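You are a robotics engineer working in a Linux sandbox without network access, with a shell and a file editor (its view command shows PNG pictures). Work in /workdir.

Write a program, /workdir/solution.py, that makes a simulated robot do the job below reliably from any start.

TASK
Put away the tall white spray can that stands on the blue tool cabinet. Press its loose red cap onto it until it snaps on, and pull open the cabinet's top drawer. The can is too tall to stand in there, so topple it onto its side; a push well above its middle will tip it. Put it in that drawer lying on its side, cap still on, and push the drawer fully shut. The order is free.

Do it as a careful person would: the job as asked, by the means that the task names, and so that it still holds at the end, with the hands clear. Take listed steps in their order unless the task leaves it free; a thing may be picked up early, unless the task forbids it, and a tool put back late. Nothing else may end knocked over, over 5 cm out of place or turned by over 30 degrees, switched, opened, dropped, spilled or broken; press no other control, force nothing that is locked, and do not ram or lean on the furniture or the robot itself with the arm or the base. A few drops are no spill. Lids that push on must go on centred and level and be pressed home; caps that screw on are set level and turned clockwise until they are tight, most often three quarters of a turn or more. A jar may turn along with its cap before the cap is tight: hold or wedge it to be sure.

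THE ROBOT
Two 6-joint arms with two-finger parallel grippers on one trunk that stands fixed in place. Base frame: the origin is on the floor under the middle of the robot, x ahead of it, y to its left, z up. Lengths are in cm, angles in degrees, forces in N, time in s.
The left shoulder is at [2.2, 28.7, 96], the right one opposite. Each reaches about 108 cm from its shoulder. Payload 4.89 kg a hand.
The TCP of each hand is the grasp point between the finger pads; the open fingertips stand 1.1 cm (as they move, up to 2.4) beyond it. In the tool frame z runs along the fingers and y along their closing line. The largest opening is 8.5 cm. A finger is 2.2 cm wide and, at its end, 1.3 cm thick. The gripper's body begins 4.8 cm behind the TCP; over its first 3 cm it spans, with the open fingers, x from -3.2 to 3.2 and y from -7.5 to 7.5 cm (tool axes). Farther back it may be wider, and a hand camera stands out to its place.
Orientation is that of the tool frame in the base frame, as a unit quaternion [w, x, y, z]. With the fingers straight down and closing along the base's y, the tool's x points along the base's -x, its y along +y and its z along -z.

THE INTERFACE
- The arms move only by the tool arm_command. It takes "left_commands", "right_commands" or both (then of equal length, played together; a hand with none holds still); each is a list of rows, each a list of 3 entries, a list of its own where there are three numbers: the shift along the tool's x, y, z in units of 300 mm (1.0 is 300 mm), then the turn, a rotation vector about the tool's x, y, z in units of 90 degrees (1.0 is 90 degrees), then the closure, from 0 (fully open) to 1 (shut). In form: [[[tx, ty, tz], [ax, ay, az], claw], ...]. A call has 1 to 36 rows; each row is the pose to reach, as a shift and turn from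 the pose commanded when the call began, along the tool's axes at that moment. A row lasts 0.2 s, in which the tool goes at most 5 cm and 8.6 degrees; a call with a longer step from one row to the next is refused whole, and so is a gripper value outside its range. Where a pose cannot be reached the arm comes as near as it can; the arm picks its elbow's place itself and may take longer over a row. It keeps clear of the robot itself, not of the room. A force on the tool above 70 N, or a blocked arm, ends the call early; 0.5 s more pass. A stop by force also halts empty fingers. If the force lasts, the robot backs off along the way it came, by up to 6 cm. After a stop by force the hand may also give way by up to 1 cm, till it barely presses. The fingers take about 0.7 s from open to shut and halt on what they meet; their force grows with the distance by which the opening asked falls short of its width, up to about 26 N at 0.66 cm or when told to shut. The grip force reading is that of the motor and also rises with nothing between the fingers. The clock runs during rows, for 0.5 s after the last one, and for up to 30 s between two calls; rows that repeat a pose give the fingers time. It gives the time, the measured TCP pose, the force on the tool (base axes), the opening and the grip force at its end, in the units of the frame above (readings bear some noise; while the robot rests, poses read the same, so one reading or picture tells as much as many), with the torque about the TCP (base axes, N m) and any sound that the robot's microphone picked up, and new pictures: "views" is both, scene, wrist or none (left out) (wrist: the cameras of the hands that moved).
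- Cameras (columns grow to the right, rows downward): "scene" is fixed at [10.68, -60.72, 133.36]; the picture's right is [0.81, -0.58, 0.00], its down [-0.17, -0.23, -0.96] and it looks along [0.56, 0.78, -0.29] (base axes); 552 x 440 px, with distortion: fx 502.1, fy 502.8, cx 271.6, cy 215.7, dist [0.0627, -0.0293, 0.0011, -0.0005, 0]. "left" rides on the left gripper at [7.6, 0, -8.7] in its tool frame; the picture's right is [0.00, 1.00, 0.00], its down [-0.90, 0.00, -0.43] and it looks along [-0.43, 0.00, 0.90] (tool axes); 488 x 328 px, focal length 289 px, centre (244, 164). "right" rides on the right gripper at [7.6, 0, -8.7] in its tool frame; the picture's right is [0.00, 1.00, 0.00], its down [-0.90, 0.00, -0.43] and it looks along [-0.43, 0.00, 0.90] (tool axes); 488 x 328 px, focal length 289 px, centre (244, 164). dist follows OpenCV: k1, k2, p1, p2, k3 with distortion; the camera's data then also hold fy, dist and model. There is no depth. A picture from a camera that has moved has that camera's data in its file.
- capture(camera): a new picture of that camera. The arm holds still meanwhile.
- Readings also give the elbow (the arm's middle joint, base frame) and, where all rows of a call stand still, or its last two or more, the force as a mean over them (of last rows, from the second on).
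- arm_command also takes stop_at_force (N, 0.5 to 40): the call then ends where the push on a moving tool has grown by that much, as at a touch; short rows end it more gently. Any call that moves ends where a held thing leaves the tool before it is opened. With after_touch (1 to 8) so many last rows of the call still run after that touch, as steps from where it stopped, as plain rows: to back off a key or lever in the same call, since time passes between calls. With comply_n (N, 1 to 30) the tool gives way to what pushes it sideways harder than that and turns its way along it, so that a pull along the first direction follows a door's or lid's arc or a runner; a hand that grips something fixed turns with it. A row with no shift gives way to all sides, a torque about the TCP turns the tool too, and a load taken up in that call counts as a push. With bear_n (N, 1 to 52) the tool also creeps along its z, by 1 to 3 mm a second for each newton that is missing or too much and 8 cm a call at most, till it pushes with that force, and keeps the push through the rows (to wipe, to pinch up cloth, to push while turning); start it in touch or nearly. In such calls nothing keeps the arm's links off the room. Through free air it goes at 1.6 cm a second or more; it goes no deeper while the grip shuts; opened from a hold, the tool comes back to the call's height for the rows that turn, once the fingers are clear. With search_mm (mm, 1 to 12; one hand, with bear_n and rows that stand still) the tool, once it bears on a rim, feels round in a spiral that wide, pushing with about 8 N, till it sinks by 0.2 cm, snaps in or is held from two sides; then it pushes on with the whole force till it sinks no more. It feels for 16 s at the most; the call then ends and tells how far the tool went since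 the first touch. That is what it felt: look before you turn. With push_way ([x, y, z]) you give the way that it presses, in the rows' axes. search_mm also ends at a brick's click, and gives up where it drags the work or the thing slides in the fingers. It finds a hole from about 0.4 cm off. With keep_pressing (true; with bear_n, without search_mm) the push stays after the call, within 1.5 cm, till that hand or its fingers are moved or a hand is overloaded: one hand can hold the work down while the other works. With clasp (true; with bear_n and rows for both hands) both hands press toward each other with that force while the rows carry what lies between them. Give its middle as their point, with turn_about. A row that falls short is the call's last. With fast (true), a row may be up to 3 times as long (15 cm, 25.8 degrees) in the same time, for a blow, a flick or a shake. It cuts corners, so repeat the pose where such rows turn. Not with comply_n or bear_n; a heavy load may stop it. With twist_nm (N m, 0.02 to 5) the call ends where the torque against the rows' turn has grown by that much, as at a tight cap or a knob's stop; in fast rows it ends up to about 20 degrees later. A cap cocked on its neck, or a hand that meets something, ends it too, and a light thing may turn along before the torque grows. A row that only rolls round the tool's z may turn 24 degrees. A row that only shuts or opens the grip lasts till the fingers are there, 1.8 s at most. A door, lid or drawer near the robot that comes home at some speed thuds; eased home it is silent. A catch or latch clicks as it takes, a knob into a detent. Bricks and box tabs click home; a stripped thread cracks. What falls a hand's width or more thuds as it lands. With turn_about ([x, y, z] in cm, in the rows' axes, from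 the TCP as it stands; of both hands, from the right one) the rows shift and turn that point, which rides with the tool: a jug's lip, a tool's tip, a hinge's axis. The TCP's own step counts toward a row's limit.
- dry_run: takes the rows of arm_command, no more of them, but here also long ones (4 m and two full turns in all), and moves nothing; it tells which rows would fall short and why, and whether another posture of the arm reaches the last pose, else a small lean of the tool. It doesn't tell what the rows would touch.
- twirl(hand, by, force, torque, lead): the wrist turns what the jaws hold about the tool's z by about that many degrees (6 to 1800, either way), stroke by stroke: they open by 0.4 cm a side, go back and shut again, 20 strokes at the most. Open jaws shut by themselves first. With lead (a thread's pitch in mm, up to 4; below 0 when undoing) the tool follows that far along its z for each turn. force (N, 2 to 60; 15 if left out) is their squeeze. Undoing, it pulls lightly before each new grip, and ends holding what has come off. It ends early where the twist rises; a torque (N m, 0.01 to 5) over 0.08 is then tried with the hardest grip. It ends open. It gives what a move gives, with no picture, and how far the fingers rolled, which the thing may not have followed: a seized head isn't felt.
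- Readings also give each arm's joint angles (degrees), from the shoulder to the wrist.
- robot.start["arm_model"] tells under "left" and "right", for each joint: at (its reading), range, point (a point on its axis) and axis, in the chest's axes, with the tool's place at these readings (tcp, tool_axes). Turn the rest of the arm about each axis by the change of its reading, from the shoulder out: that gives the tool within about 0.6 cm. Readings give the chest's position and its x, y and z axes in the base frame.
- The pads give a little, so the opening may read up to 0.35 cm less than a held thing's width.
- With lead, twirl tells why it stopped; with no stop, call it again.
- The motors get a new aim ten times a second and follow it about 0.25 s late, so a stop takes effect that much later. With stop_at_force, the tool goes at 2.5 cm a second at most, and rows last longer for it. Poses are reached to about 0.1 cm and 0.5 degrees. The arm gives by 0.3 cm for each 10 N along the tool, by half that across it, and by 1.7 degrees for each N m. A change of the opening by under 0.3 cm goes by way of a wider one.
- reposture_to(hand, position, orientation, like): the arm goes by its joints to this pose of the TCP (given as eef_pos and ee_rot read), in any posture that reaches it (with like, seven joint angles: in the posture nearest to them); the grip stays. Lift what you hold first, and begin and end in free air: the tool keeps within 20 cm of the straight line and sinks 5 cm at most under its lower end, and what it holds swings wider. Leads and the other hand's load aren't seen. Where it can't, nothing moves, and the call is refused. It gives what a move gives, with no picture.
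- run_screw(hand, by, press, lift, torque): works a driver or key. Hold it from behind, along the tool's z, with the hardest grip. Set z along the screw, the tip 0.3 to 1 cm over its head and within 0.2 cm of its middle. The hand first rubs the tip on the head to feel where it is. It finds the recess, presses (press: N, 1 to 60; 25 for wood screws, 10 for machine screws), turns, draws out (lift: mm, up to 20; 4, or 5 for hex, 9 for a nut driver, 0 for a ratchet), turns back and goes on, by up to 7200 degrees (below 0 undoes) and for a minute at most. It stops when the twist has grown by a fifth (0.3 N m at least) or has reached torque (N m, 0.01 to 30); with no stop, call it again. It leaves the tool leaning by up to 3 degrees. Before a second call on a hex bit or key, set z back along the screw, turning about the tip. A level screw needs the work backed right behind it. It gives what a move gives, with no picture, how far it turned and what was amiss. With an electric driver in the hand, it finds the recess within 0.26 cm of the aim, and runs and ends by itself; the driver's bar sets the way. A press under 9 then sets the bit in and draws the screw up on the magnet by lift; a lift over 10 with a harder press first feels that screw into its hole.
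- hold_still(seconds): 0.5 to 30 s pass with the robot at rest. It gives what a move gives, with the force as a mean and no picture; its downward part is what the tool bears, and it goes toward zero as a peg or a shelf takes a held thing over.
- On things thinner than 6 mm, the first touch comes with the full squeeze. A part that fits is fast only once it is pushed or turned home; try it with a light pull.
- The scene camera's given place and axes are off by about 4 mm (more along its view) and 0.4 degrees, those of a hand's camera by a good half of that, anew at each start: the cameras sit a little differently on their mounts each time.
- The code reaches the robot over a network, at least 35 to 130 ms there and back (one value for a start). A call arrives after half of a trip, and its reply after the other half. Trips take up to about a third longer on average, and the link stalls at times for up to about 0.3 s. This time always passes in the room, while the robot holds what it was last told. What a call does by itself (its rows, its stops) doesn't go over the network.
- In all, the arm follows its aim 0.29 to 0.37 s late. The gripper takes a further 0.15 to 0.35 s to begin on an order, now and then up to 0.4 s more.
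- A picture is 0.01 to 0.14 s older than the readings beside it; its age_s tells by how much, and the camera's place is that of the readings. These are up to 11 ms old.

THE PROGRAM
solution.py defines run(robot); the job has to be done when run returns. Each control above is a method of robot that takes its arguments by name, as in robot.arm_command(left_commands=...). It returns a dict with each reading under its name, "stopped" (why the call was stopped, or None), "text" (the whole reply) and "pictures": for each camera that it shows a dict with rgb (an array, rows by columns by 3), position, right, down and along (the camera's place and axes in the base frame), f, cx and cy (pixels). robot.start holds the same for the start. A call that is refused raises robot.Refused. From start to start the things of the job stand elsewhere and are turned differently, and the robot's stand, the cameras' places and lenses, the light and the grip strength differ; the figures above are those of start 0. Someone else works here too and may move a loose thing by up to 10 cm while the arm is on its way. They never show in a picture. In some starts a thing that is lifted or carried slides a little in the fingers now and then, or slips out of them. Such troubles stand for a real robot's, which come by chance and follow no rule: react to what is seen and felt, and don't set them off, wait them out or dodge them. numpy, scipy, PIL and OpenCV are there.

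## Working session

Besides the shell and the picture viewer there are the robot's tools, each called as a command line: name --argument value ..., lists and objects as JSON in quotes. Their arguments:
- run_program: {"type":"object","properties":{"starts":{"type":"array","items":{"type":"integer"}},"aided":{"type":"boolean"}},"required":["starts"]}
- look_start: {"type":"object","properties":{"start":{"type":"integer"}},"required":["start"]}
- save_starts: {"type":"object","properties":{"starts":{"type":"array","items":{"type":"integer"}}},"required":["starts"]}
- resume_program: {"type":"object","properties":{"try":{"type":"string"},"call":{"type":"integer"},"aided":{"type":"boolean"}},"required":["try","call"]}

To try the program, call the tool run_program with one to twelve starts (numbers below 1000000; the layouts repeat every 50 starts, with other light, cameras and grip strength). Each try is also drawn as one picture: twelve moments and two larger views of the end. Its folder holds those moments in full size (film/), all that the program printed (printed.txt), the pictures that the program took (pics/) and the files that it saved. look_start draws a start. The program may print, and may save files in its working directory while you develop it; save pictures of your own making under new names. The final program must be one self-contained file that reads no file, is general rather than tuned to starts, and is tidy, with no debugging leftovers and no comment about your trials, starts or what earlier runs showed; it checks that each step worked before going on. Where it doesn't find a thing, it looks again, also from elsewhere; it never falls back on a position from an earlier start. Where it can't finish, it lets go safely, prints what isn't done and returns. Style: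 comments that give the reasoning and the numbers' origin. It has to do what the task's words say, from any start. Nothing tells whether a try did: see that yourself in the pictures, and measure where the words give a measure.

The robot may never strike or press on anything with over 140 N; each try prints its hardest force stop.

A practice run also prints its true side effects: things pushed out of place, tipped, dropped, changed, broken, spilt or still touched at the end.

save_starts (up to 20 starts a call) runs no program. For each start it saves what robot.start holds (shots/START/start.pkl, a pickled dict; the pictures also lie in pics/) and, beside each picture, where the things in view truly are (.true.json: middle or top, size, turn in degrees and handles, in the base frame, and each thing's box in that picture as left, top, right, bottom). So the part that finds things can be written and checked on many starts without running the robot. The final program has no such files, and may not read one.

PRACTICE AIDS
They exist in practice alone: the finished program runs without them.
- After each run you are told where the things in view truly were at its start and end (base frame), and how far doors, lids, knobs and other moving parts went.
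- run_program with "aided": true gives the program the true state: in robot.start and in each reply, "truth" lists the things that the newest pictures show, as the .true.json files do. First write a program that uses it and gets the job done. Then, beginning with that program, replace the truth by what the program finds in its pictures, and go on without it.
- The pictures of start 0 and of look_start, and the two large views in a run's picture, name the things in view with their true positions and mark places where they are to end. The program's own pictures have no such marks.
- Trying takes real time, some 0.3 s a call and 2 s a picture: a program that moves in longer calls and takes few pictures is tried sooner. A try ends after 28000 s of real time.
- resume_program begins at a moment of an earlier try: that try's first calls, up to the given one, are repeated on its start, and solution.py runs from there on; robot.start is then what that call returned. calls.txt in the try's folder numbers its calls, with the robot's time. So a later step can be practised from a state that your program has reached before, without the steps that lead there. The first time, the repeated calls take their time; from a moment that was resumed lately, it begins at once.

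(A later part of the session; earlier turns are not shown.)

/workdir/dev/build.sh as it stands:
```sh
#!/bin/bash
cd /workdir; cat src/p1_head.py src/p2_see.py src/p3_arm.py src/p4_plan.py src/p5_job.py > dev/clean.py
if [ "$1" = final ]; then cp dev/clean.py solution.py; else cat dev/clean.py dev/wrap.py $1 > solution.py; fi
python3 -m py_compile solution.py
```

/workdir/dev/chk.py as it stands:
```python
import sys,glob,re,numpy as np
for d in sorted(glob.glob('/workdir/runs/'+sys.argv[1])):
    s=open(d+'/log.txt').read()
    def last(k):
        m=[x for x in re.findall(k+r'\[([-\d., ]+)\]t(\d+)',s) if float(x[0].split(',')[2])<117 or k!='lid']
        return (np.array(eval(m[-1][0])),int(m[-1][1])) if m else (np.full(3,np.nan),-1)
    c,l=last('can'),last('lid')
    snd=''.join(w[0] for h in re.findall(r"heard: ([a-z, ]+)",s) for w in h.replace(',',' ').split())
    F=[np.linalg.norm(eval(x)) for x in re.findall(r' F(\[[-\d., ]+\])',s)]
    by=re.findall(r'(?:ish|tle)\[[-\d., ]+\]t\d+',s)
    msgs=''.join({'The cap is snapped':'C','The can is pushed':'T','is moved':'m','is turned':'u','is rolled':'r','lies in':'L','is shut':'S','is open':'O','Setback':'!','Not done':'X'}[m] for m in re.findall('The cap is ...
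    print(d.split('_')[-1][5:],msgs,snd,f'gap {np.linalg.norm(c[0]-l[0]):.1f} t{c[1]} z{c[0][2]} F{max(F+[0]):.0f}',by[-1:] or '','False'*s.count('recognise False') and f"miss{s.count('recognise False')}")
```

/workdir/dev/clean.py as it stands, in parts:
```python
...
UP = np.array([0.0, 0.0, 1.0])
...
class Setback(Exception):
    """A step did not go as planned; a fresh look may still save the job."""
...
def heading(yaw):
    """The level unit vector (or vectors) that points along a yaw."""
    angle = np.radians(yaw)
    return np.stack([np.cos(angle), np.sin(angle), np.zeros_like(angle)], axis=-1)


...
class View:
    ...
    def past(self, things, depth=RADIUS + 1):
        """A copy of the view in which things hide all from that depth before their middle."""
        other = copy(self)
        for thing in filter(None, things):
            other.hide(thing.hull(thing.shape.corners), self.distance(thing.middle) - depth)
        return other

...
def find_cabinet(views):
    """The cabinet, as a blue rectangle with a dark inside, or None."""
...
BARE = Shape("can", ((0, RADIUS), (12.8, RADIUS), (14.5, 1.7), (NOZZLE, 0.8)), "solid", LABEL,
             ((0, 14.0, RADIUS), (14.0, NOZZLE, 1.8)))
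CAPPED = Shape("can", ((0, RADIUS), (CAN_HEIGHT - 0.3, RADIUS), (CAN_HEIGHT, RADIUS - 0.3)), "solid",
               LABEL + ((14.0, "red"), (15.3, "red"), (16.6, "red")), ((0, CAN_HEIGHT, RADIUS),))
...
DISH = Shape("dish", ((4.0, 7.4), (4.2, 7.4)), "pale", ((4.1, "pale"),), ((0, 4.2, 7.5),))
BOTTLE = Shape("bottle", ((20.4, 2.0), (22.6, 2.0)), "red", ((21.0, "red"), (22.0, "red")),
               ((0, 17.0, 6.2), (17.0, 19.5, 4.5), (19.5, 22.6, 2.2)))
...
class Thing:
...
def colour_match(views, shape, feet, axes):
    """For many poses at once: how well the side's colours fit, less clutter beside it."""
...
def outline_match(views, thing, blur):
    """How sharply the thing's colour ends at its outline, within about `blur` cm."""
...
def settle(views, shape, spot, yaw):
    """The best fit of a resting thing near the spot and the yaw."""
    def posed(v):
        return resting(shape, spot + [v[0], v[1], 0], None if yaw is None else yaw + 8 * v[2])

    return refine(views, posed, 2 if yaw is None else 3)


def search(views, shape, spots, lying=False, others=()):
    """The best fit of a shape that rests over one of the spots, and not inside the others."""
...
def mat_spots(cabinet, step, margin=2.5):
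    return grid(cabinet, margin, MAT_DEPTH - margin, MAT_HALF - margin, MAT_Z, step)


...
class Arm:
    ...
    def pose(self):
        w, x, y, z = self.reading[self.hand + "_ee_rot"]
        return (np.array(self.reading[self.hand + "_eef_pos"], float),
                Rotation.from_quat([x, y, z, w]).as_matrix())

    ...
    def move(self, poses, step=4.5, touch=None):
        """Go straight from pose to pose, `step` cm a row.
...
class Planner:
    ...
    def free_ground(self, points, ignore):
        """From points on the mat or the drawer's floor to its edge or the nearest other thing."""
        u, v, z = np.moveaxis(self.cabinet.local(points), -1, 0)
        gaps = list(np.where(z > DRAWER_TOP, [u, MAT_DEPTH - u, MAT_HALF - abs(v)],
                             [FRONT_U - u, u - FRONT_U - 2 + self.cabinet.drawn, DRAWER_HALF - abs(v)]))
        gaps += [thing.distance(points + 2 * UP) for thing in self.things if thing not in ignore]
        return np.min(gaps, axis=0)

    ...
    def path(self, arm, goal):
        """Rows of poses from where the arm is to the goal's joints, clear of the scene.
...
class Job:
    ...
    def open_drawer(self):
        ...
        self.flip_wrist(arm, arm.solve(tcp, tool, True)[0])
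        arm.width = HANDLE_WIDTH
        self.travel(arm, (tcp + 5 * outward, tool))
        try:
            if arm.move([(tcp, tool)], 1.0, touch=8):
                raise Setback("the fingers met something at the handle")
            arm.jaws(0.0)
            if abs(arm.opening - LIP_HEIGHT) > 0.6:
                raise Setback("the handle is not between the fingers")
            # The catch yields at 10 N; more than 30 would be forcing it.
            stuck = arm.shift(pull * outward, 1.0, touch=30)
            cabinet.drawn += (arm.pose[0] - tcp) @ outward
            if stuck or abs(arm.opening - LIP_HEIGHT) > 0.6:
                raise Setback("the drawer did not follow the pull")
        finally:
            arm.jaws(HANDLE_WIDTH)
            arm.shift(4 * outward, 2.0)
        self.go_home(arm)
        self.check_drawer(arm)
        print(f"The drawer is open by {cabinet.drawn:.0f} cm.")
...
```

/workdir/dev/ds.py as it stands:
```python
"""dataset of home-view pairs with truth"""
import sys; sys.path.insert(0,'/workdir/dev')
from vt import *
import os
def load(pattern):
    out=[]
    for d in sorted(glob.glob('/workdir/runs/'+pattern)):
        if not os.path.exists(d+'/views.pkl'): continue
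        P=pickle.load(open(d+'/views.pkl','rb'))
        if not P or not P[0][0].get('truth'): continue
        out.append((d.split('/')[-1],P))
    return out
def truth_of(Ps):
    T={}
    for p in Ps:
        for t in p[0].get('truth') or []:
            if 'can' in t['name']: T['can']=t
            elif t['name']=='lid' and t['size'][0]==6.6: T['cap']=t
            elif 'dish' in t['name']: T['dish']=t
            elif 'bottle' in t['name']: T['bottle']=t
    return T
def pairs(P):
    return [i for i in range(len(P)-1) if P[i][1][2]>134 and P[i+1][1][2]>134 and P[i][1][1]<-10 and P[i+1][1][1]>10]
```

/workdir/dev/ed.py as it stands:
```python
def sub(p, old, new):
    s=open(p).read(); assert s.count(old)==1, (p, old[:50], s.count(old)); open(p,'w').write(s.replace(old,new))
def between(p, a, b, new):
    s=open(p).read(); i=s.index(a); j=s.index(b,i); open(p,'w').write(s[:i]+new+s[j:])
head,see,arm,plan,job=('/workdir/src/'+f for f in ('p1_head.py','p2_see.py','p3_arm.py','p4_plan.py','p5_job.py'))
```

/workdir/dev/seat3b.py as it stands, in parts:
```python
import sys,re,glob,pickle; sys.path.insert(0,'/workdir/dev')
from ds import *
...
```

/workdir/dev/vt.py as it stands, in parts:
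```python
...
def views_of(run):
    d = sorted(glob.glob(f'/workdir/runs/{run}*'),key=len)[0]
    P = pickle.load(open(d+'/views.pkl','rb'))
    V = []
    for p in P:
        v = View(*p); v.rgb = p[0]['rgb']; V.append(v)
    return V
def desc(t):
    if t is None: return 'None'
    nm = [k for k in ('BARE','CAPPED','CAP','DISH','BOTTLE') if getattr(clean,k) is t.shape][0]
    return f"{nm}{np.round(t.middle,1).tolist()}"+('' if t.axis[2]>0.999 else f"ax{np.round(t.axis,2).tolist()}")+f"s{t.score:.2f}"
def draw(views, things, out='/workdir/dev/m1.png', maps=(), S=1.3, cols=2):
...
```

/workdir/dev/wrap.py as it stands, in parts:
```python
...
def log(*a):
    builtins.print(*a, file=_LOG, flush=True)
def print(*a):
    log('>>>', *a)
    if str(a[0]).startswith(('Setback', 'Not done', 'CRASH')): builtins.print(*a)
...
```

run_program --starts '[114,115,116,117,118,119,120,121,122,123,125,126]' --aided true

```text
start 114: the program ran to its end; ended at 301 s after 127 calls; force stops 0; side effects: none; picture: runs/041_start114/film.png
truly, at the start (base frame, cm): penetrating oil can middle [84.9, 11.2, 104.1], turned -98.0 degrees; top tool cabinet drawer middle [66.5, 2.0, 87.2], slid to 0.0 (shut 0.0, open 37.5); lid middle [74.4, 23.0, 117.5], turned -78.0 degrees; lid middle [64.0, -6.0, 98.3], turned 90.0 degrees
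truly, at the end (base frame, cm): top tool cabinet drawer middle [66.5, 2.0, 87.2], slid to -0.0 (shut 0.0, open 37.5); lid middle [74.4, 23.0, 117.5], turned -78.0 degrees
truly, parts that move: top tool cabinet drawer slides from 0 (shut) to 375 (open) mm: 0 at the start, 0 to 258.7 on the way, -0 at the end; second tool cabinet drawer slides from 0 (shut) to 375 (open) mm: 0 at the start, 0 to 0 on the way, 0 at the end; third tool cabinet drawer slides from 0 (shut) to 375 (open) mm: 0 at the start, 0 to 0 on the way, 0 at the end; fourth tool cabinet drawer slides from 0 (shut) to 375 (open) mm: 0 at the start, 0 to 0 on the way, 0 at the end

start 115: the program ran to its end; ended at 249 s after 109 calls; force stops 0; side effects: none; picture: runs/041_start115/film.png
truly, at the start (base frame, cm): penetrating oil can middle [63.2, 11.6, 104.1], turned -157.0 degrees; top tool cabinet drawer middle [61.5, 2.0, 87.2], slid to 0.0 (shut 0.0, open 37.5); lid middle [76.7, 23.0, 117.5], turned -78.0 degrees; lid middle [66.3, -6.0, 98.3], turned 90.0 degrees; motor oil bottle middle [76.7, 23.0, 107.1], turned -78.0 degrees
truly, at the end (base frame, cm): penetrating oil can middle [61.9, 3.3, 88.5], turned 174.0 degrees; top tool cabinet drawer middle [61.5, 2.0, 87.2], slid to -0.0 (shut 0.0, open 37.5); lid middle [76.7, 23.0, 117.5], turned -78.0 degrees
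truly, parts that move: top tool cabinet drawer slides from 0 (shut) to 375 (open) mm: 0 at the start, 0 to 257.1 on the way, -0 at the end; second tool cabinet drawer slides from 0 (shut) to 375 (open) mm: 0 at the start, 0 to 0 on the way, 0 at the end

start 116: the program ran to its end; ended at 241 s after 105 calls; force stops 0; side effects: none; picture: runs/041_start116/film.png
truly, at the start (base frame, cm): penetrating oil can middle [61.0, 5.9, 104.1], turned -72.0 degrees; top tool cabinet drawer middle [66.5, 2.0, 87.2], slid to 0.0 (shut 0.0, open 37.5)
truly, at the end (base frame, cm): penetrating oil can middle [69.3, 2.7, 88.5], turned 173.0 degrees; top tool cabinet drawer middle [66.5, 2.0, 87.2], slid to -0.0 (shut 0.0, open 37.5)
truly, parts that move: top tool cabinet drawer slides from 0 (shut) to 375 (open) mm: 0 at the start, 0 to 258.6 on the way, -0 at the end; second tool cabinet drawer slides from 0 (shut) to 375 (open) mm: 0 at the start, 0 to 0 on the way, 0 at the end; third tool cabinet drawer slides from 0 (shut) to 375 (open) mm: 0 at the start, 0 to 0 on the way, 0 at the end; fourth tool cabinet drawer slides from 0 (shut) to 375 (open) mm: 0 at the start, 0 to 0 on the way, 0 at the end

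start 117: the program ran to its end; ended at 228 s after 103 calls; force stops 0; side effects: none; picture: runs/041_start117/film.png
truly, at the start (base frame, cm): penetrating oil can middle [70.0, -17.7, 104.1], turned -77.0 degrees; top tool cabinet drawer middle [66.5, 2.0, 87.2], slid to 0.0 (shut 0.0, open 37.5); lid middle [85.8, 23.0, 117.5], turned -78.0 degrees; lid middle [75.4, -6.0, 98.3], turned 90.0 degrees
truly, at the end (base frame, cm): top tool cabinet drawer middle [66.5, 2.0, 87.2], slid to -0.0 (shut 0.0, open 37.5)
truly, parts that move: top tool cabinet drawer slides from 0 (shut) to 375 (open) mm: 0 at the start, 0 to 257.7 on the way, -0 at the end; second tool cabinet drawer slides from 0 (shut) to 375 (open) mm: 0 at the start, 0 to 0 on the way, 0 at the end; third tool cabinet drawer slides from 0 (shut) to 375 (open) mm: 0 at the start, 0 to 0 on the way, 0 at the end; fourth tool cabinet drawer slides from 0 (shut) to 375 (open) mm: 0 at the start, 0 to 0 on the way, 0 at the end

start 118: the program ran to its end; ended at 231 s after 104 calls; force stops 0; side effects: none; picture: runs/041_start118/film.png
truly, at the start (base frame, cm): penetrating oil can middle [53.0, 17.1, 104.1], turned 5.0 degrees; top tool cabinet drawer middle [61.5, 7.0, 87.2], slid to 0.0 (shut 0.0, open 37.5); lid middle [65.4, 25.0, 117.5], turned -78.0 degrees; lid middle [55.0, -4.0, 98.3], turned 90.0 degrees; motor oil bottle middle [65.4, 25.0, 107.1], turned -78.0 degrees; steel parts dish middle [65.4, -16.0, 98.1], turned -90.0 degrees
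truly, at the end (base frame, cm): top tool cabinet drawer middle [61.5, 7.0, 87.2], slid to -0.0 (shut 0.0, open 37.5); lid middle [65.4, 25.0, 117.5], turned -78.0 degrees; motor oil bottle middle [65.4, 25.0, 107.1], turned -78.0 degrees
truly, parts that move: top tool cabinet drawer slides from 0 (shut) to 375 (open) mm: 0 at the start, 0 to 257.3 on the way, -0 at the end; second tool cabinet drawer slides from 0 (shut) to 375 (open) mm: 0 at the start, 0 to 0 on the way, 0 at the end; third tool cabinet drawer slides from 0 (shut) to 375 (open) mm: 0 at the start, 0 to 0 on the way, 0 at the end; fourth tool cabinet drawer slides from 0 (shut) to 375 (open) mm: 0 at the start, 0 to 0 on the way, 0 at the end

start 119: the program ran to its end; ended at 238 s after 105 calls; force stops 0; side effects: none; picture: runs/041_start119/film.png
truly, at the start (base frame, cm): penetrating oil can middle [67.2, 23.0, 104.1], turned 13.0 degrees; top tool cabinet drawer middle [66.5, 2.0, 87.2], slid to 0.0 (shut 0.0, open 37.5); lid middle [80.4, 23.0, 117.5], turned -78.0 degrees
truly, at the end (base frame, cm): top tool cabinet drawer middle [66.5, 2.0, 87.2], slid to -0.0 (shut 0.0, open 37.5)
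truly, parts that move: top tool cabinet drawer slides from 0 (shut) to 375 (open) mm: 0 at the start, 0 to 258.5 on the way, -0 at the end; second tool cabinet drawer slides from 0 (shut) to 375 (open) mm: 0 at the start, 0 to 0 on the way, 0 at the end; third tool cabinet drawer slides from 0 (shut) to 375 (open) mm: 0 at the start, 0 to 0 on the way, 0 at the end; fourth tool cabinet drawer slides from 0 (shut) to 375 (open) mm: 0 at the start, 0 to 0 on the way, 0 at the end

start 120: the program ran to its end; ended at 242 s after 103 calls; force stops 0; side effects: none; picture: runs/041_start120/film.png
truly, at the start (base frame, cm): penetrating oil can middle [70.0, -12.6, 104.1], turned -107.0 degrees; top tool cabinet drawer middle [61.5, 7.0, 87.2], slid to 0.0 (shut 0.0, open 37.5); lid middle [72.9, -1.0, 98.3], turned 90.0 degrees; motor oil bottle middle [83.3, 28.0, 107.1], turned -78.0 degrees
truly, at the end (base frame, cm): penetrating oil can middle [62.7, 5.9, 88.5], turned 178.0 degrees; top tool cabinet drawer middle [61.5, 7.0, 87.2], slid to -0.0 (shut 0.0, open 37.5)
truly, parts that move: top tool cabinet drawer slides from 0 (shut) to 375 (open) mm: 0 at the start, 0 to 257.7 on the way, -0 at the end; second tool cabinet drawer slides from 0 (shut) to 375 (open) mm: 0 at the start, 0 to 0 on the way, 0 at the end; third tool cabinet drawer slides from 0 (shut) to 375 (open) mm: 0 at the start, 0 to 0 on the way, 0 at the end; fourth tool cabinet drawer slides from 0 (shut) to 375 (open) mm: 0 at the start, 0 to 0 on the way, 0 at the end

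start 121: the program ran to its end; ended at 355 s after 158 calls; force stops 0; side effects: none; picture: runs/041_start121/film.png
truly, at the start (base frame, cm): penetrating oil can middle [90.1, 3.1, 104.1], turned -83.0 degrees; top tool cabinet drawer middle [86.5, 2.0, 87.2], slid to 0.0 (shut 0.0, open 37.5)
truly, at the end (base frame, cm): top tool cabinet drawer middle [86.5, 2.0, 87.2], slid to -0.0 (shut 0.0, open 37.5)
truly, parts that move: top tool cabinet drawer slides from 0 (shut) to 375 (open) mm: 0 at the start, 0 to 260.2 on the way, -0 at the end; second tool cabinet drawer slides from 0 (shut) to 375 (open) mm: 0 at the start, 0 to 0 on the way, 0 at the end; third tool cabinet drawer slides from 0 (shut) to 375 (open) mm: 0 at the start, 0 to 0 on the way, 0 at the end; fourth tool cabinet drawer slides from 0 (shut) to 375 (open) mm: 0 at the start, 0 to 0 on the way, 0 at the end
Setback: the load has slipped out of the fingers

start 122: the program ran to its end; ended at 238 s after 103 calls; force stops 0; side effects: none; picture: runs/041_start122/film.png
truly, at the start (base frame, cm): penetrating oil can middle [72.8, 14.1, 104.1], turned 153.0 degrees; top tool cabinet drawer middle [71.5, 7.0, 87.2], slid to 0.0 (shut 0.0, open 37.5)
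truly, at the end (base frame, cm): penetrating oil can middle [72.9, 7.7, 88.5], turned 172.0 degrees; top tool cabinet drawer middle [71.5, 7.0, 87.2], slid to -0.0 (shut 0.0, open 37.5)
truly, parts that move: top tool cabinet drawer slides from 0 (shut) to 375 (open) mm: 0 at the start, 0 to 258.8 on the way, -0 at the end; second tool cabinet drawer slides from 0 (shut) to 375 (open) mm: 0 at the start, 0 to 0 on the way, 0 at the end; third tool cabinet drawer slides from 0 (shut) to 375 (open) mm: 0 at the start, 0 to 0 on the way, 0 at the end; fourth tool cabinet drawer slides from 0 (shut) to 375 (open) mm: 0 at the start, 0 to 0 on the way, 0 at the end

start 123: the program ran to its end; ended at 304 s after 129 calls; force stops 0; side effects: none; picture: runs/041_start123/film.png
truly, at the start (base frame, cm): penetrating oil can middle [78.7, 10.6, 104.1], turned -170.0 degrees; top tool cabinet drawer middle [66.5, 2.0, 87.2], slid to 0.0 (shut 0.0, open 37.5); lid middle [75.6, -6.0, 98.3], turned 90.0 degrees
truly, at the end (base frame, cm): top tool cabinet drawer middle [66.5, 2.0, 87.2], slid to -0.0 (shut 0.0, open 37.5)
truly, parts that move: top tool cabinet drawer slides from 0 (shut) to 375 (open) mm: 0 at the start, 0 to 258.3 on the way, -0 at the end; second tool cabinet drawer slides from 0 (shut) to 375 (open) mm: 0 at the start, 0 to 0 on the way, 0 at the end; third tool cabinet drawer slides from 0 (shut) to 375 (open) mm: 0 at the start, 0 to 0 on the way, 0 at the end; fourth tool cabinet drawer slides from 0 (shut) to 375 (open) mm: 0 at the start, 0 to 0 on the way, 0 at the end

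start 125: the program ran to its end; ended at 291 s after 126 calls; force stops 0; side effects: none; picture: runs/041_start125/film.png
truly, at the start (base frame, cm): penetrating oil can middle [83.2, -7.8, 104.1], turned -100.0 degrees; top tool cabinet drawer middle [71.5, 2.0, 87.2], slid to 0.0 (shut 0.0, open 37.5); lid middle [75.4, 17.0, 117.5], turned -78.0 degrees; lid middle [65.0, -12.0, 98.3], turned 90.0 degrees; motor oil bottle middle [75.4, 17.0, 107.1], turned -78.0 degrees; steel parts dish middle [75.4, -24.0, 98.1], turned -90.0 degrees
truly, at the end (base frame, cm): penetrating oil can middle [73.2, 0.4, 88.5], turned -3.0 degrees; top tool cabinet drawer middle [71.5, 2.0, 87.2], slid to -0.0 (shut 0.0, open 37.5); lid middle [75.4, 17.0, 117.5], turned -78.0 degrees
truly, parts that move: top tool cabinet drawer slides from 0 (shut) to 375 (open) mm: 0 at the start, 0 to 259.2 on the way, -0 at the end; second tool cabinet drawer slides from 0 (shut) to 375 (open) mm: 0 at the start, 0 to 0 on the way, 0 at the end; third tool cabinet drawer slides from 0 (shut) to 375 (open) mm: 0 at the start, 0 to 0 on the way, 0 at the end; fourth tool cabinet drawer slides from 0 (shut) to 375 (open) mm: 0 at the start, 0 to 0 on the way, 0 at the end

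start 126: the program ran to its end; ended at 297 s after 128 calls; force stops 0; side effects: none; picture: runs/041_start126/film.png
truly, at the start (base frame, cm): penetrating oil can middle [60.3, 10.6, 104.1], turned 162.0 degrees; top tool cabinet drawer middle [66.5, 2.0, 87.2], slid to 0.0 (shut 0.0, open 37.5); lid middle [60.0, -12.9, 98.3], turned 90.0 degrees; lid middle [70.4, 16.1, 117.5], turned -78.0 degrees; motor oil bottle middle [70.4, 16.1, 107.1], turned -78.0 degrees; steel parts dish middle [70.4, -24.9, 98.1], turned -90.0 degrees
truly, at the end (base frame, cm): top tool cabinet drawer middle [66.5, 2.0, 87.2], slid to -0.0 (shut 0.0, open 37.5); lid middle [70.4, 16.1, 117.5], turned -78.0 degrees
truly, parts that move: top tool cabinet drawer slides from 0 (shut) to 375 (open) mm: 0 at the start, 0 to 258.8 on the way, -0 at the end; second tool cabinet drawer slides from 0 (shut) to 375 (open) mm: 0 at the start, 0 to 0 on the way, 0 at the end; third tool cabinet drawer slides from 0 (shut) to 375 (open) mm: 0 at the start, 0 to 0 on the way, 0 at the end; fourth tool cabinet drawer slides from 0 (shut) to 375 (open) mm: 0 at the start, 0 to 0 on the way, 0 at the end
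```

```bash
cd /workdir && python3 dev/chk.py '041*'; python3 - <<'E'
import sys; sys.path.insert(0,'/workdir/dev')
from ed import *
sub(job,'''                raise Setback("the handle is not between the fingers")
''','''                raise Setback("the handle is not between the fingers")
            # The jaws have drawn the hand to the lip; aiming there takes the strain off.
            arm.move([(arm.pose[0], tool)])
''')
E
cat > dev/x5.py <<'E'

# experiment: once a step, the believed place of the job's thing is 3 to 9 cm off, as if someone had moved it
_done = set()
_rng = np.random.default_rng(int(time.time()))
def _off(job, thing, key):
    if key in _done: return False
    _done.add(key)
    for _ in range(50):
        d = _rng.uniform(3, 9) * heading(_rng.uniform(0, 360))
        if job.plan.free_ground(thing.spot + d, [thing]) > 6: break
    thing.foot = thing.foot + d
    log('>>> SHIFT', key, d.round(1))
    return True
_sc, _tp, _st = Job.seat_cap, Job.topple, Job.stow
def _a(self): _off(self, self.cap, 'cap') or _off(self, self.can, 'can'); _sc(self)
def _b(self): _off(self, self.can, 'top'); _tp(self)
def _c(self): _off(self, self.can, 'stow'); _st(self)
Job.seat_cap, Job.topple, Job.stow = _a, _b, _c
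E
dev/build.sh dev/x5.py; grep -B10 -A3 slipped runs/041_start121/log.txt | cut -c1-200
```

```text
114 OmCTLS stc gap 7.2 t90 z88.5 F0  
115 OCTLS sc gap 7.2 t90 z88.5 F8  
116 OCTLS stc gap 7.3 t90 z88.5 F5  
117 OCTLS sc gap 7.2 t90 z88.5 F6  
118 OCTLS sc gap 7.2 t90 z88.5 F19  
119 OCTLS stc gap 7.2 t90 z88.5 F9  
120 OCTLS stc gap 7.2 t90 z88.5 F6  
121 Om!CTLS stc gap 7.2 t90 z88.5 F6  
122 OCTLS stc gap 7.2 t90 z88.5 F5  
123 OmCTLS sc gap 7.3 t90 z88.5 F7  
125 OmCTLS sc gap 7.2 t90 z88.5 F6  
126 OmCTLS sc gap 7.2 t90 z88.5 F6  
65 r3 [91.1, -6.0, 104.8]  w0.0    
66 r10 [91.1, -6.0, 103.2] F[-2.8, 0.3, 5.3] w0.0 TOUCH 3  
67 r2 [90.9, -6.3, 106.1]  w0.0    
68 r1 [87.0, -6.4, 107.0]  w0.0    
69 r1 [87.0, -6.4, 106.9]      
70 r9 [91.0, -6.2, 99.0]    6  
71 r1 [91.0, -6.2, 99.0]  w6.6    
72 r2 [90.9, -6.3, 101.3]  w6.6    lid[91.1, -6.3, 100.6]t0
    path 9 rows, top 121.7 
74 r9 [87.7, -0.8, 108.1]  w5.9 TOUCH 6 ['stopped in row 3 (right hand): the held thing left the tool; the commanded pose is now the measured one'] lid[87.8, 1.9, 98.3]t0
>>> Setback: the load has slipped out of the fingers
75 r1 [87.7, -0.8, 108.1]      
76 r3 [85.6, -1.2, 112.6]      
78 r16 [37.8, -30.2, 137.1]      
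```

run_program --starts '[127]' --aided true

```text
start 127: the program ran to its end; ended at 423 s after 177 calls; force stops 0; side effects: none; picture: runs/042_start127/film.png
truly, at the start (base frame, cm): penetrating oil can middle [80.7, 3.9, 104.1], turned -37.0 degrees; top tool cabinet drawer middle [71.5, 2.0, 87.2], slid to 0.0 (shut 0.0, open 37.5); lid middle [68.5, -6.0, 98.3], turned 90.0 degrees
truly, at the end (base frame, cm): top tool cabinet drawer middle [71.5, 2.0, 87.2], slid to -0.0 (shut 0.0, open 37.5)
truly, parts that move: top tool cabinet drawer slides from 0 (shut) to 375 (open) mm: 0 at the start, 0 to 260.5 on the way, -0 at the end; second tool cabinet drawer slides from 0 (shut) to 375 (open) mm: 0 at the start, 0 to 0 on the way, 0 at the end; third tool cabinet drawer slides from 0 (shut) to 375 (open) mm: 0 at the start, 0 to 0 on the way, 0 at the end; fourth tool cabinet drawer slides from 0 (shut) to 375 (open) mm: 0 at the start, 0 to 0 on the way, 0 at the end
Setback: the can is not where it was seen
Setback: a thing is not as it was seen
Setback: a thing is not as it was seen
```

```bash
cd /workdir && python3 dev/chk.py '042*'; grep '>>>' runs/042_start127/log.txt; sed -n 16,21p runs/042_start127/log.txt
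```

```text
127 Om!C!T!LS stc gap 7.3 t90 z88.5 F9  
>>> The drawer is open by 26 cm.
>>> SHIFT cap [5.  4.5 0. ]
>>> The can is moved to a place with more room.
>>> SHIFT can [ 0.3 -3.1  0. ]
>>> Setback: the can is not where it was seen
>>> The cap is snapped on.
>>> SHIFT top [4.9 0.6 0. ]
>>> Setback: a thing is not as it was seen
>>> The can is pushed over.
>>> SHIFT stow [-2.9 -7.9  0. ]
>>> Setback: a thing is not as it was seen
>>> The can lies in the drawer with its cap on.
>>> The drawer is shut.
>>> The can is put away.
19 l2 [25.1, 12.4, 91.4]  w5.5    
21 l12 [38.0, 7.7, 122.0]  w5.5    
22 rep [38.0, 30.0, 137.0]  w5.5    
24 l8 [45.7, 2.4, 123.6]      
25 l1 [45.7, 2.3, 124.0]      
26 capture left v2 
```

run_program --starts '[128,129,130,131,132,133]' --aided true

```text
start 128: the program ran to its end; ended at 675 s after 227 calls; force stops 0; side effects: none; picture: runs/043_start128/film.png
truly, at the start (base frame, cm): penetrating oil can middle [85.6, 0.1, 104.1], turned 143.0 degrees; top tool cabinet drawer middle [61.5, 2.0, 87.2], slid to 0.0 (shut 0.0, open 37.5); lid middle [72.5, -6.0, 98.3], turned 90.0 degrees
truly, at the end (base frame, cm): penetrating oil can middle [63.5, 3.3, 88.5], turned 178.0 degrees; top tool cabinet drawer middle [61.5, 2.0, 87.2], slid to -0.0 (shut 0.0, open 37.5)
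truly, parts that move: top tool cabinet drawer slides from 0 (shut) to 375 (open) mm: 0 at the start, 0 to 258.9 on the way, -0 at the end; second tool cabinet drawer slides from 0 (shut) to 375 (open) mm: 0 at the start, 0 to 0 on the way, 0 at the end; third tool cabinet drawer slides from 0 (shut) to 375 (open) mm: 0 at the start, 0 to 0 on the way, 0 at the end; fourth tool cabinet drawer slides from 0 (shut) to 375 (open) mm: 0 at the start, 0 to 0 on the way, 0 at the end
Setback: the can is not found
Setback: the can is not found
Setback: a thing is not as it was seen
Setback: a thing is not as it was seen
Setback: a thing is not as it was seen

start 129: the program ran to its end; ended at 430 s after 174 calls; force stops 0; side effects: none; picture: runs/043_start129/film.png
truly, at the start (base frame, cm): penetrating oil can middle [82.5, -8.7, 104.1], turned 73.0 degrees; top tool cabinet drawer middle [66.5, 2.0, 87.2], slid to 0.0 (shut 0.0, open 37.5); lid middle [70.4, 15.1, 117.5], turned -78.0 degrees; motor oil bottle middle [70.4, 15.1, 107.1], turned -78.0 degrees; lid middle [60.0, -13.9, 98.3], turned 90.0 degrees
truly, at the end (base frame, cm): penetrating oil can middle [67.5, 2.5, 88.5], turned -7.0 degrees; top tool cabinet drawer middle [66.5, 2.0, 87.2], slid to -0.0 (shut 0.0, open 37.5); lid middle [70.4, 15.1, 117.5], turned -78.0 degrees
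truly, parts that move: top tool cabinet drawer slides from 0 (shut) to 375 (open) mm: 0 at the start, 0 to 259.2 on the way, -0 at the end; second tool cabinet drawer slides from 0 (shut) to 375 (open) mm: 0 at the start, 0 to 0 on the way, 0 at the end; third tool cabinet drawer slides from 0 (shut) to 375 (open) mm: 0 at the start, 0 to 0 on the way, 0 at the end; fourth tool cabinet drawer slides from 0 (shut) to 375 (open) mm: 0 at the start, 0 to 0 on the way, 0 at the end
Setback: the can is not where it was seen
Setback: a thing is not as it was seen
Setback: a thing is not as it was seen
Setback: the right arm fell short of its pose

start 130: the program ran to its end; ended at 429 s after 178 calls; force stops 0; side effects: none; picture: runs/043_start130/film.png
truly, at the start (base frame, cm): penetrating oil can middle [72.0, 6.6, 104.1], turned -131.0 degrees; top tool cabinet drawer middle [66.5, 2.0, 87.2], slid to 0.0 (shut 0.0, open 37.5); lid middle [70.4, 19.6, 117.5], turned -78.0 degrees; lid middle [60.0, -9.4, 98.3], turned 90.0 degrees; motor oil bottle middle [70.4, 19.6, 107.1], turned -78.0 degrees
truly, at the end (base frame, cm): top tool cabinet drawer middle [66.5, 2.0, 87.2], slid to -0.0 (shut 0.0, open 37.5); lid middle [70.4, 19.6, 117.5], turned -78.0 degrees
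truly, parts that move: top tool cabinet drawer slides from 0 (shut) to 375 (open) mm: 0 at the start, 0 to 258.6 on the way, -0 at the end; second tool cabinet drawer slides from 0 (shut) to 375 (open) mm: 0 at the start, 0 to 0 on the way, 0 at the end; third tool cabinet drawer slides from 0 (shut) to 375 (open) mm: 0 at the start, 0 to 0 on the way, 0 at the end; fourth tool cabinet drawer slides from 0 (shut) to 375 (open) mm: 0 at the start, 0 to 0 on the way, 0 at the end
Setback: the can is not where it was seen
Setback: a thing is not as it was seen
Setback: a thing is not as it was seen

start 131: the program ran to its end; ended at 401 s after 163 calls; force stops 0; side effects: none; picture: runs/043_start131/film.png
truly, at the start (base frame, cm): penetrating oil can middle [53.3, 6.2, 104.1], turned 103.0 degrees; top tool cabinet drawer middle [61.5, -3.0, 87.2], slid to 0.0 (shut 0.0, open 37.5); lid middle [64.2, -11.0, 98.3], turned 90.0 degrees; lid middle [74.6, 18.0, 117.5], turned -78.0 degrees; motor oil bottle middle [74.6, 18.0, 107.1], turned -78.0 degrees; steel parts dish middle [74.6, -23.0, 98.1], turned -90.0 degrees
truly, at the end (base frame, cm): top tool cabinet drawer middle [61.5, -3.0, 87.2], slid to -0.0 (shut 0.0, open 37.5); lid middle [74.6, 18.0, 117.5], turned -78.0 degrees
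truly, parts that move: top tool cabinet drawer slides from 0 (shut) to 375 (open) mm: 0 at the start, 0 to 256.6 on the way, -0 at the end; second tool cabinet drawer slides from 0 (shut) to 375 (open) mm: 0 at the start, 0 to 0 on the way, 0 at the end; third tool cabinet drawer slides from 0 (shut) to 375 (open) mm: 0 at the start, 0 to 0 on the way, 0 at the end; fourth tool cabinet drawer slides from 0 (shut) to 375 (open) mm: 0 at the start, 0 to 0 on the way, 0 at the end
Setback: a thing is not as it was seen
Setback: the can is not where it was seen
Setback: a thing is not as it was seen
Setback: a thing is not as it was seen

start 132: the program ran to its end; ended at 359 s after 145 calls; force stops 0; side effects: none; picture: runs/043_start132/film.png
truly, at the start (base frame, cm): penetrating oil can middle [72.8, 0.8, 104.1], turned 4.0 degrees; top tool cabinet drawer middle [71.5, 7.0, 87.2], slid to 0.0 (shut 0.0, open 37.5); lid middle [65.0, -7.9, 98.3], turned 90.0 degrees; lid middle [75.4, 21.1, 117.5], turned -78.0 degrees
truly, at the end (base frame, cm): top tool cabinet drawer middle [71.5, 7.0, 87.2], slid to -0.0 (shut 0.0, open 37.5); lid middle [75.4, 21.1, 117.5], turned -78.0 degrees
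truly, parts that move: top tool cabinet drawer slides from 0 (shut) to 375 (open) mm: 0 at the start, 0 to 258.1 on the way, -0 at the end; second tool cabinet drawer slides from 0 (shut) to 375 (open) mm: 0 at the start, 0 to 0 on the way, 0 at the end; third tool cabinet drawer slides from 0 (shut) to 375 (open) mm: 0 at the start, 0 to 0 on the way, 0 at the end; fourth tool cabinet drawer slides from 0 (shut) to 375 (open) mm: 0 at the start, 0 to 0 on the way, 0 at the end
Setback: a thing is not as it was seen
Setback: a thing is not as it was seen
Setback: a thing is not as it was seen
Setback: a thing is not as it was seen

start 133: the program ran to its end; ended at 409 s after 164 calls; force stops 0; side effects: none; picture: runs/043_start133/film.png
truly, at the start (base frame, cm): penetrating oil can middle [63.1, 11.8, 104.1], turned -39.0 degrees; top tool cabinet drawer middle [66.5, -3.0, 87.2], slid to 0.0 (shut 0.0, open 37.5)
truly, at the end (base frame, cm): top tool cabinet drawer middle [66.5, -3.0, 87.2], slid to -0.0 (shut 0.0, open 37.5)
truly, parts that move: top tool cabinet drawer slides from 0 (shut) to 375 (open) mm: 0 at the start, 0 to 257.5 on the way, -0 at the end; second tool cabinet drawer slides from 0 (shut) to 375 (open) mm: 0 at the start, 0 to 0 on the way, 0 at the end; third tool cabinet drawer slides from 0 (shut) to 375 (open) mm: 0 at the start, 0 to 0 on the way, 0 at the end; fourth tool cabinet drawer slides from 0 (shut) to 375 (open) mm: 0 at the start, 0 to 0 on the way, 0 at the end
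Setback: a thing is not as it was seen
Setback: the can is not where it was seen
Setback: a thing is not as it was seen
Setback: a thing is not as it was seen
```

```bash
cd /workdir && python3 dev/chk.py '043*'; grep -E 'recognise|>>>|capture' runs/043_start128/log.txt | sed 's/DISH.*//' | cut -c1-150 | head -44; grep -B8 -A5 'fell short' runs/043_start129/log.txt | cut -c1-170
```

```text
128 O!!m!C!T!LS stc gap 7.2 t90 z88.5 F16  miss15
129 Om!C!T!!LS sc gap 7.2 t90 z88.5 F6  
130 Om!C!T!LS sc gap 7.3 t90 z88.5 F8  
131 O!!C!T!LS stc gap 7.2 t90 z88.5 F10  
132 O!!C!T!LS stc gap 7.2 t90 z88.5 F10  
133 O!!C!T!LS sc gap 7.3 t90 z88.5 F14  
5 capture right v0 
6 capture left v1 
    recognise True BARE[85.9, 0.3, 104.1]s0.63 CAP[72.8, -5.8, 98.3]s0.90 
25 capture left v2 
>>> The drawer is open by 26 cm.
28 capture right v3 
29 capture left v4 
    recognise False BARE[85.5, 0.4, 104.1]s0.55 CAP[72.7, -5.9, 98.3]s0.87 
32 capture right v5 
    recognise False BARE[85.5, 0.4, 104.1]s0.55 CAP[72.7, -5.9, 98.3]s0.87 
38 capture right v6 
    recognise False BARE[85.7, 0.3, 104.1]s0.56 CAP[72.5, -5.9, 98.3]s0.90 
44 capture left v7 
    recognise False BARE[85.7, 0.3, 104.1]s0.56 CAP[72.5, -5.9, 98.3]s0.90 
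50 capture left v8 
    recognise False CAP[72.6, -5.8, 98.3]s0.88 
>>> Setback: the can is not found
53 capture right v9 
54 capture left v10 
    recognise False BARE[85.5, 0.4, 104.1]s0.55 CAP[72.6, -5.9, 98.3]s0.87 
57 capture right v11 
    recognise False BARE[85.5, 0.4, 104.1]s0.55 CAP[72.6, -5.9, 98.3]s0.87 
62 capture right v12 
    recognise False BARE[85.6, 0.3, 104.1]s0.57 CAP[72.5, -5.9, 98.3]s0.90 
68 capture left v13 
    recognise False BARE[85.6, 0.3, 104.1]s0.57 CAP[72.5, -5.9, 98.3]s0.90 
73 capture left v14 
    recognise False CAP[72.6, -5.8, 98.3]s0.88 
>>> Setback: the can is not found
76 capture right v15 
77 capture left v16 
    recognise False BARE[85.5, 0.4, 104.1]s0.56 CAP[72.6, -5.9, 98.3]s0.87 
80 capture right v17 
    recognise False BARE[85.5, 0.4, 104.1]s0.56 CAP[72.6, -5.9, 98.3]s0.87 
85 capture right v18 
    recognise False BARE[85.6, 0.3, 104.1]s0.56 CAP[72.5, -5.9, 98.3]s0.90 
91 capture left v19 
    recognise False BARE[85.6, 0.3, 104.1]s0.56 CAP[72.5, -5.9, 98.3]s0.90 
96 capture left v20 
    recognise False BARE[85.7, 0.3, 104.1]s0.53 CAP[72.6, -5.8, 98.3]s0.88 
102 capture right v21 
>>> SHIFT cap [2.5 3.1 0. ]
108 capture left v22 
>>> The can is moved to a place with more room.
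    recognise True CAPPED[77.4, -12.4, 99.3]ax[0.62, -0.79, 0.0]s0.83 DISH[70.3, -25.8, 98.1]s0.65 BOTTLE[70.4, 15.2, 107.3]s0.92 
>>> SHIFT stow [ 7.9 -2.6  0. ]
    carry 1.2 right pick [ 84.7 -14.2  98.7] z[ 0.  0. -1.] place [41.5  3.2 87.9] z[ 0.  0. -1.] 
139 r15 [84.8, -13.9, 107.8]      
140 capture right v26 
    find_again CAPPED[85.3, -15.0, 99.3]ax[0.62, -0.79, 0.0]s0.83 -> None 
>>> Setback: a thing is not as it was seen
141 r3 [84.6, -14.1, 110.1]      
>>> Setback: the right arm fell short of its pose
143 r15 [38.2, -30.3, 137.1]      
144 capture right v27 
145 capture left v28 
    recognise True CAPPED[77.4, -12.5, 99.3]ax[0.62, -0.78, 0.0]s0.85 DISH[70.4, -25.8, 98.1]s0.67 BOTTLE[70.4, 15.2, 107.3]s0.84 (6.5s)
    carry 1.4 right pick [ 76.8 -11.7  98.7] z[ 0.  0. -1.] place [41.5  3.2 87.9] z[ 0.  0. -1.] 
```

```bash
cd /workdir && dev/build.sh && cat > dev/t4.py <<'E'
import sys; sys.path.insert(0,'/workdir/dev')
from vt import *
V=views_of('043_start128')
can=Thing(BARE,np.array([85.6,0.1,96.]),UP)
for i in (0,1,3,4,6,8):
    v=V[i]; t=settle([v],BARE,can.foot,None)
    print(i,v.eye.round(),desc(t),'outline',round(outline_match([v],t,0.4),2),'col',colour_match([v],BARE,t.foot[None],t.axis[None]).round(2),'p20',np.percentile(v.rgb.mean(2),20))
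vs=[V[i] for i in (3,4,6,8)]
cab=find_cabinet(V[:2]); mat=mat_spots(cab,1.3)
for sh,ly in product((BARE,CAPPED),(False,True)): print(desc(search(vs,sh,mat,ly)))
print(desc(settle(vs,BARE,can.foot,None)))
draw([V[4],V[8]],[can],maps=True,S=1.2)
E
python3 dev/t4.py
```

```text
0 [ 36. -16. 143.] BARE[85.6, 0.3, 104.1]s0.65 outline 0.53 col [0.78] p20 44.0
1 [ 37.  16. 143.] BARE[86.2, 0.2, 104.1]s0.61 outline 0.5 col [0.72] p20 44.0
3 [ 30. -36. 142.] BARE[85.5, 0.4, 104.1]s0.55 outline 0.43 col [0.68] p20 46.666666666666664
4 [ 29.  35. 142.] BARE[86.4, -0.2, 104.1]s0.56 outline 0.4 col [0.72] p20 38.333333333333336
6 [ 50. -10. 137.] BARE[85.7, 0.3, 104.1]s0.61 outline 0.5 col [0.73] p20 42.0
8 [ 59.  14. 134.] BARE[85.9, 0.2, 104.1]s0.36 outline 0.46 col [0.26] p20 37.0
BARE[85.7, 0.3, 104.1]s0.53
BARE[90.5, 1.5, 99.3]ax[0.97, 0.25, 0.0]s0.41
CAPPED[85.7, 0.3, 104.8]s0.35
CAPPED[77.6, -2.7, 99.3]ax[-0.87, -0.49, 0.0]s0.39
BARE[85.7, 0.3, 104.1]s0.53
```

View /workdir/dev/m1.png

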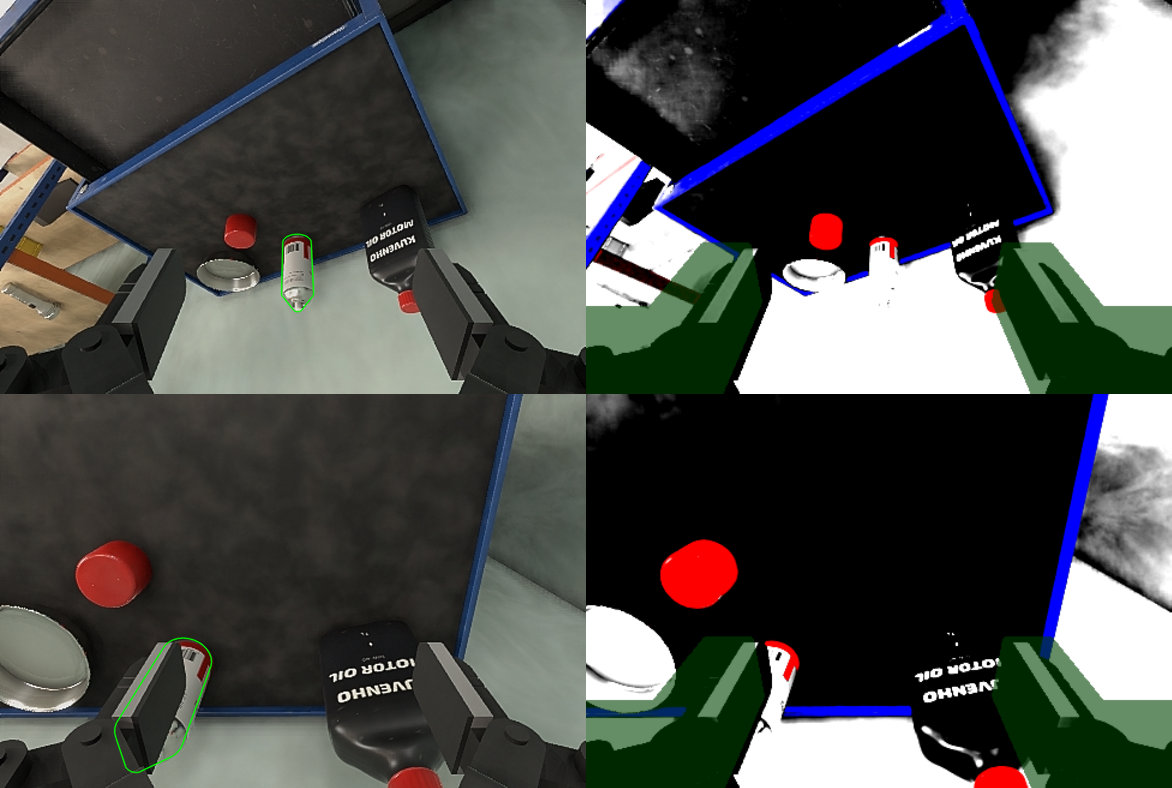

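```bash
cd /workdir && cat dev/off.py dev/ev.py; cat > dev/t4.py <<'E'
import sys; sys.path.insert(0,'/workdir/dev')
from vt import *
V=views_of('043_start128')
cab=find_cabinet(V[:2]); mat=mat_spots(cab,1.3)
vs=[V[i] for i in (3,4,6,8)]
dish=search(vs,DISH,mat); bottle=search(vs,BOTTLE,mat); print(desc(dish),desc(bottle))
ws=[v.past([bottle]) for v in vs]
import clean
_s=clean.settle
def st(*a):
    r=_s(*a); print('   ',a[2].round(1),a[3],desc(r)); return r
clean.settle=st
print(desc(search(ws,BARE,mat,False,[dish,bottle])))
E
python3 dev/t4.py
```

```text
import sys; sys.path.insert(0,'/workdir/dev')
from ds import *
class FakeRobot:
    class Refused(Exception): pass
    start=pickle.load(open('/workdir/shots/0/start.pkl','rb'))
Arm.can_follow=lambda s,rows: True
def job_at(run,i,drawn=25.8):
    V=views_of(run); job=Job(FakeRobot()); job.plan.cabinet=find_cabinet(V[:2]); job.cabinet.drawn=drawn
    P=pickle.load(open(sorted(glob.glob(f'/workdir/runs/{run}*'),key=len)[0]+'/views.pkl','rb'))
    job.recognise(V[i:i+2],[])
    for arm,p in zip(job.arms,P[i:i+2]): arm.aim=(p[1],p[2]); arm.home=arm.joints
    return job
def hold(job,thing,c):
    arm=c.arm; tcp,tool=c.pick
    arm.load=Thing(thing.shape,(thing.foot-tcp)@tool,thing.axis@tool); arm.aim=(tcp+lift_of(thing)*UP,tool); job.plan.things.remove(thing)
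    return arm.solve(c.place[0]+c.rise*UP,c.place[1])[0]
import sys; sys.path.insert(0,'/workdir/dev')
from ds import *
from multiprocessing import Pool
EXTRA={'025_start6':[88.6,9.6],'025_start5':[85.3,4.2],'023_start12':[78.3,-21.7]}
def cases(pattern):
    C=[]
    for n,P in load(pattern):
        seen=[]
        for i in pairs(P):
            T=truth_of(P[i:i+2])
            if 'can' not in T or T['can']['centre'][2]<96: continue
            c=np.array(T['can']['centre']); capped=np.linalg.norm(c-T['cap']['centre'])<7.5 if 'cap' in T else i>7
            key=(i==0,capped,tuple(np.round(c/3)))
            if key in seen: continue
            seen.append(key); C.append((n,P[:2],P[i:i+2],i,c,capped))
    for n,xy in EXTRA.items():
        P=pickle.load(open(f'/workdir/runs/{n}/views.pkl','rb'))
        for i in (0,3): C.append((n,P[:2],P[i:i+2],i,np.array(xy+[104.1]),False))
    return C
def one(c):
    n,P0,Ps,i,centre,capped=c
    cab=find_cabinet([View(*p) for p in P0]); vs=[View(*p) for p in Ps]
    job=Job.__new__(Job); job.plan=Planner([]); job.plan.cabinet=cab
    job.recognise(vs,[]); f=job.can
    ok=f is not None and (f.shape is CAPPED)==capped and np.linalg.norm(f.at(8.1)-centre)<1.5
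    T=truth_of(list(P0)+list(Ps)); got={t.shape.name:t for t in job.plan.things}
    for k in ('dish','bottle','cap'):
        if k in T and not (k=='cap' and (capped or i>3)) and (k not in got or np.linalg.norm((got[k].middle-T[k]['centre'])[:2])>1.5): print(n,i,k,T[k]['centre'],desc(got.get(k)))
    # the can painted out: what is found then?
    g=None
    if ok:
        for v in vs:
            w=v.past([Thing(f.shape,f.foot,f.axis)]); m=(w.sight<999)&(v.sight>999); m=cv2.dilate(m.astype(np.uint8),np.ones((3,3)))
            for k in v.maps: v.maps[k]=cv2.inpaint((v.maps[k]*255).astype(np.uint8),m,2,cv2.INPAINT_NS).astype(np.float32)/255
        clean.SURE=0.0; job.plan.things=[]; job.recognise(vs,[]); g=job.can; clean.SURE=SURE
    return n,i,ok,desc(f),f.score if f else 0,desc(g),g.score if g else 0
if __name__=='__main__':
    R=Pool(2).map(one,cases(sys.argv[1]))
    print(len(R),'bad:',[r[:2]+(r[3],) for r in R if not r[2]])
    print('true low',[(r[0][4:],r[1],r[3]) for r in sorted([r for r in R if r[2]],key=lambda r:r[4])[:6]])
    print('false high',[(r[0][4:],r[1],r[5]) for r in sorted(R,key=lambda r:-r[6])[:6]], 'median',np.median([r[6] for r in R]))
DISH[82.8, -17.7, 98.1]s0.82 BOTTLE[82.7, 23.1, 107.3]s0.65
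    [84.6  0.1 96. ] None BARE[85.7, 0.3, 104.1]s0.53
    [88.6  1.4 96. ] None BARE[85.7, 0.3, 104.1]s0.53
    [ 89.8 -14.2  96. ] None BARE[89.2, -13.8, 104.1]s0.24
    [ 89.7 -20.7  96. ] None BARE[90.0, -18.2, 104.1]s0.26
BARE[85.7, 0.3, 104.1]s0.53
```

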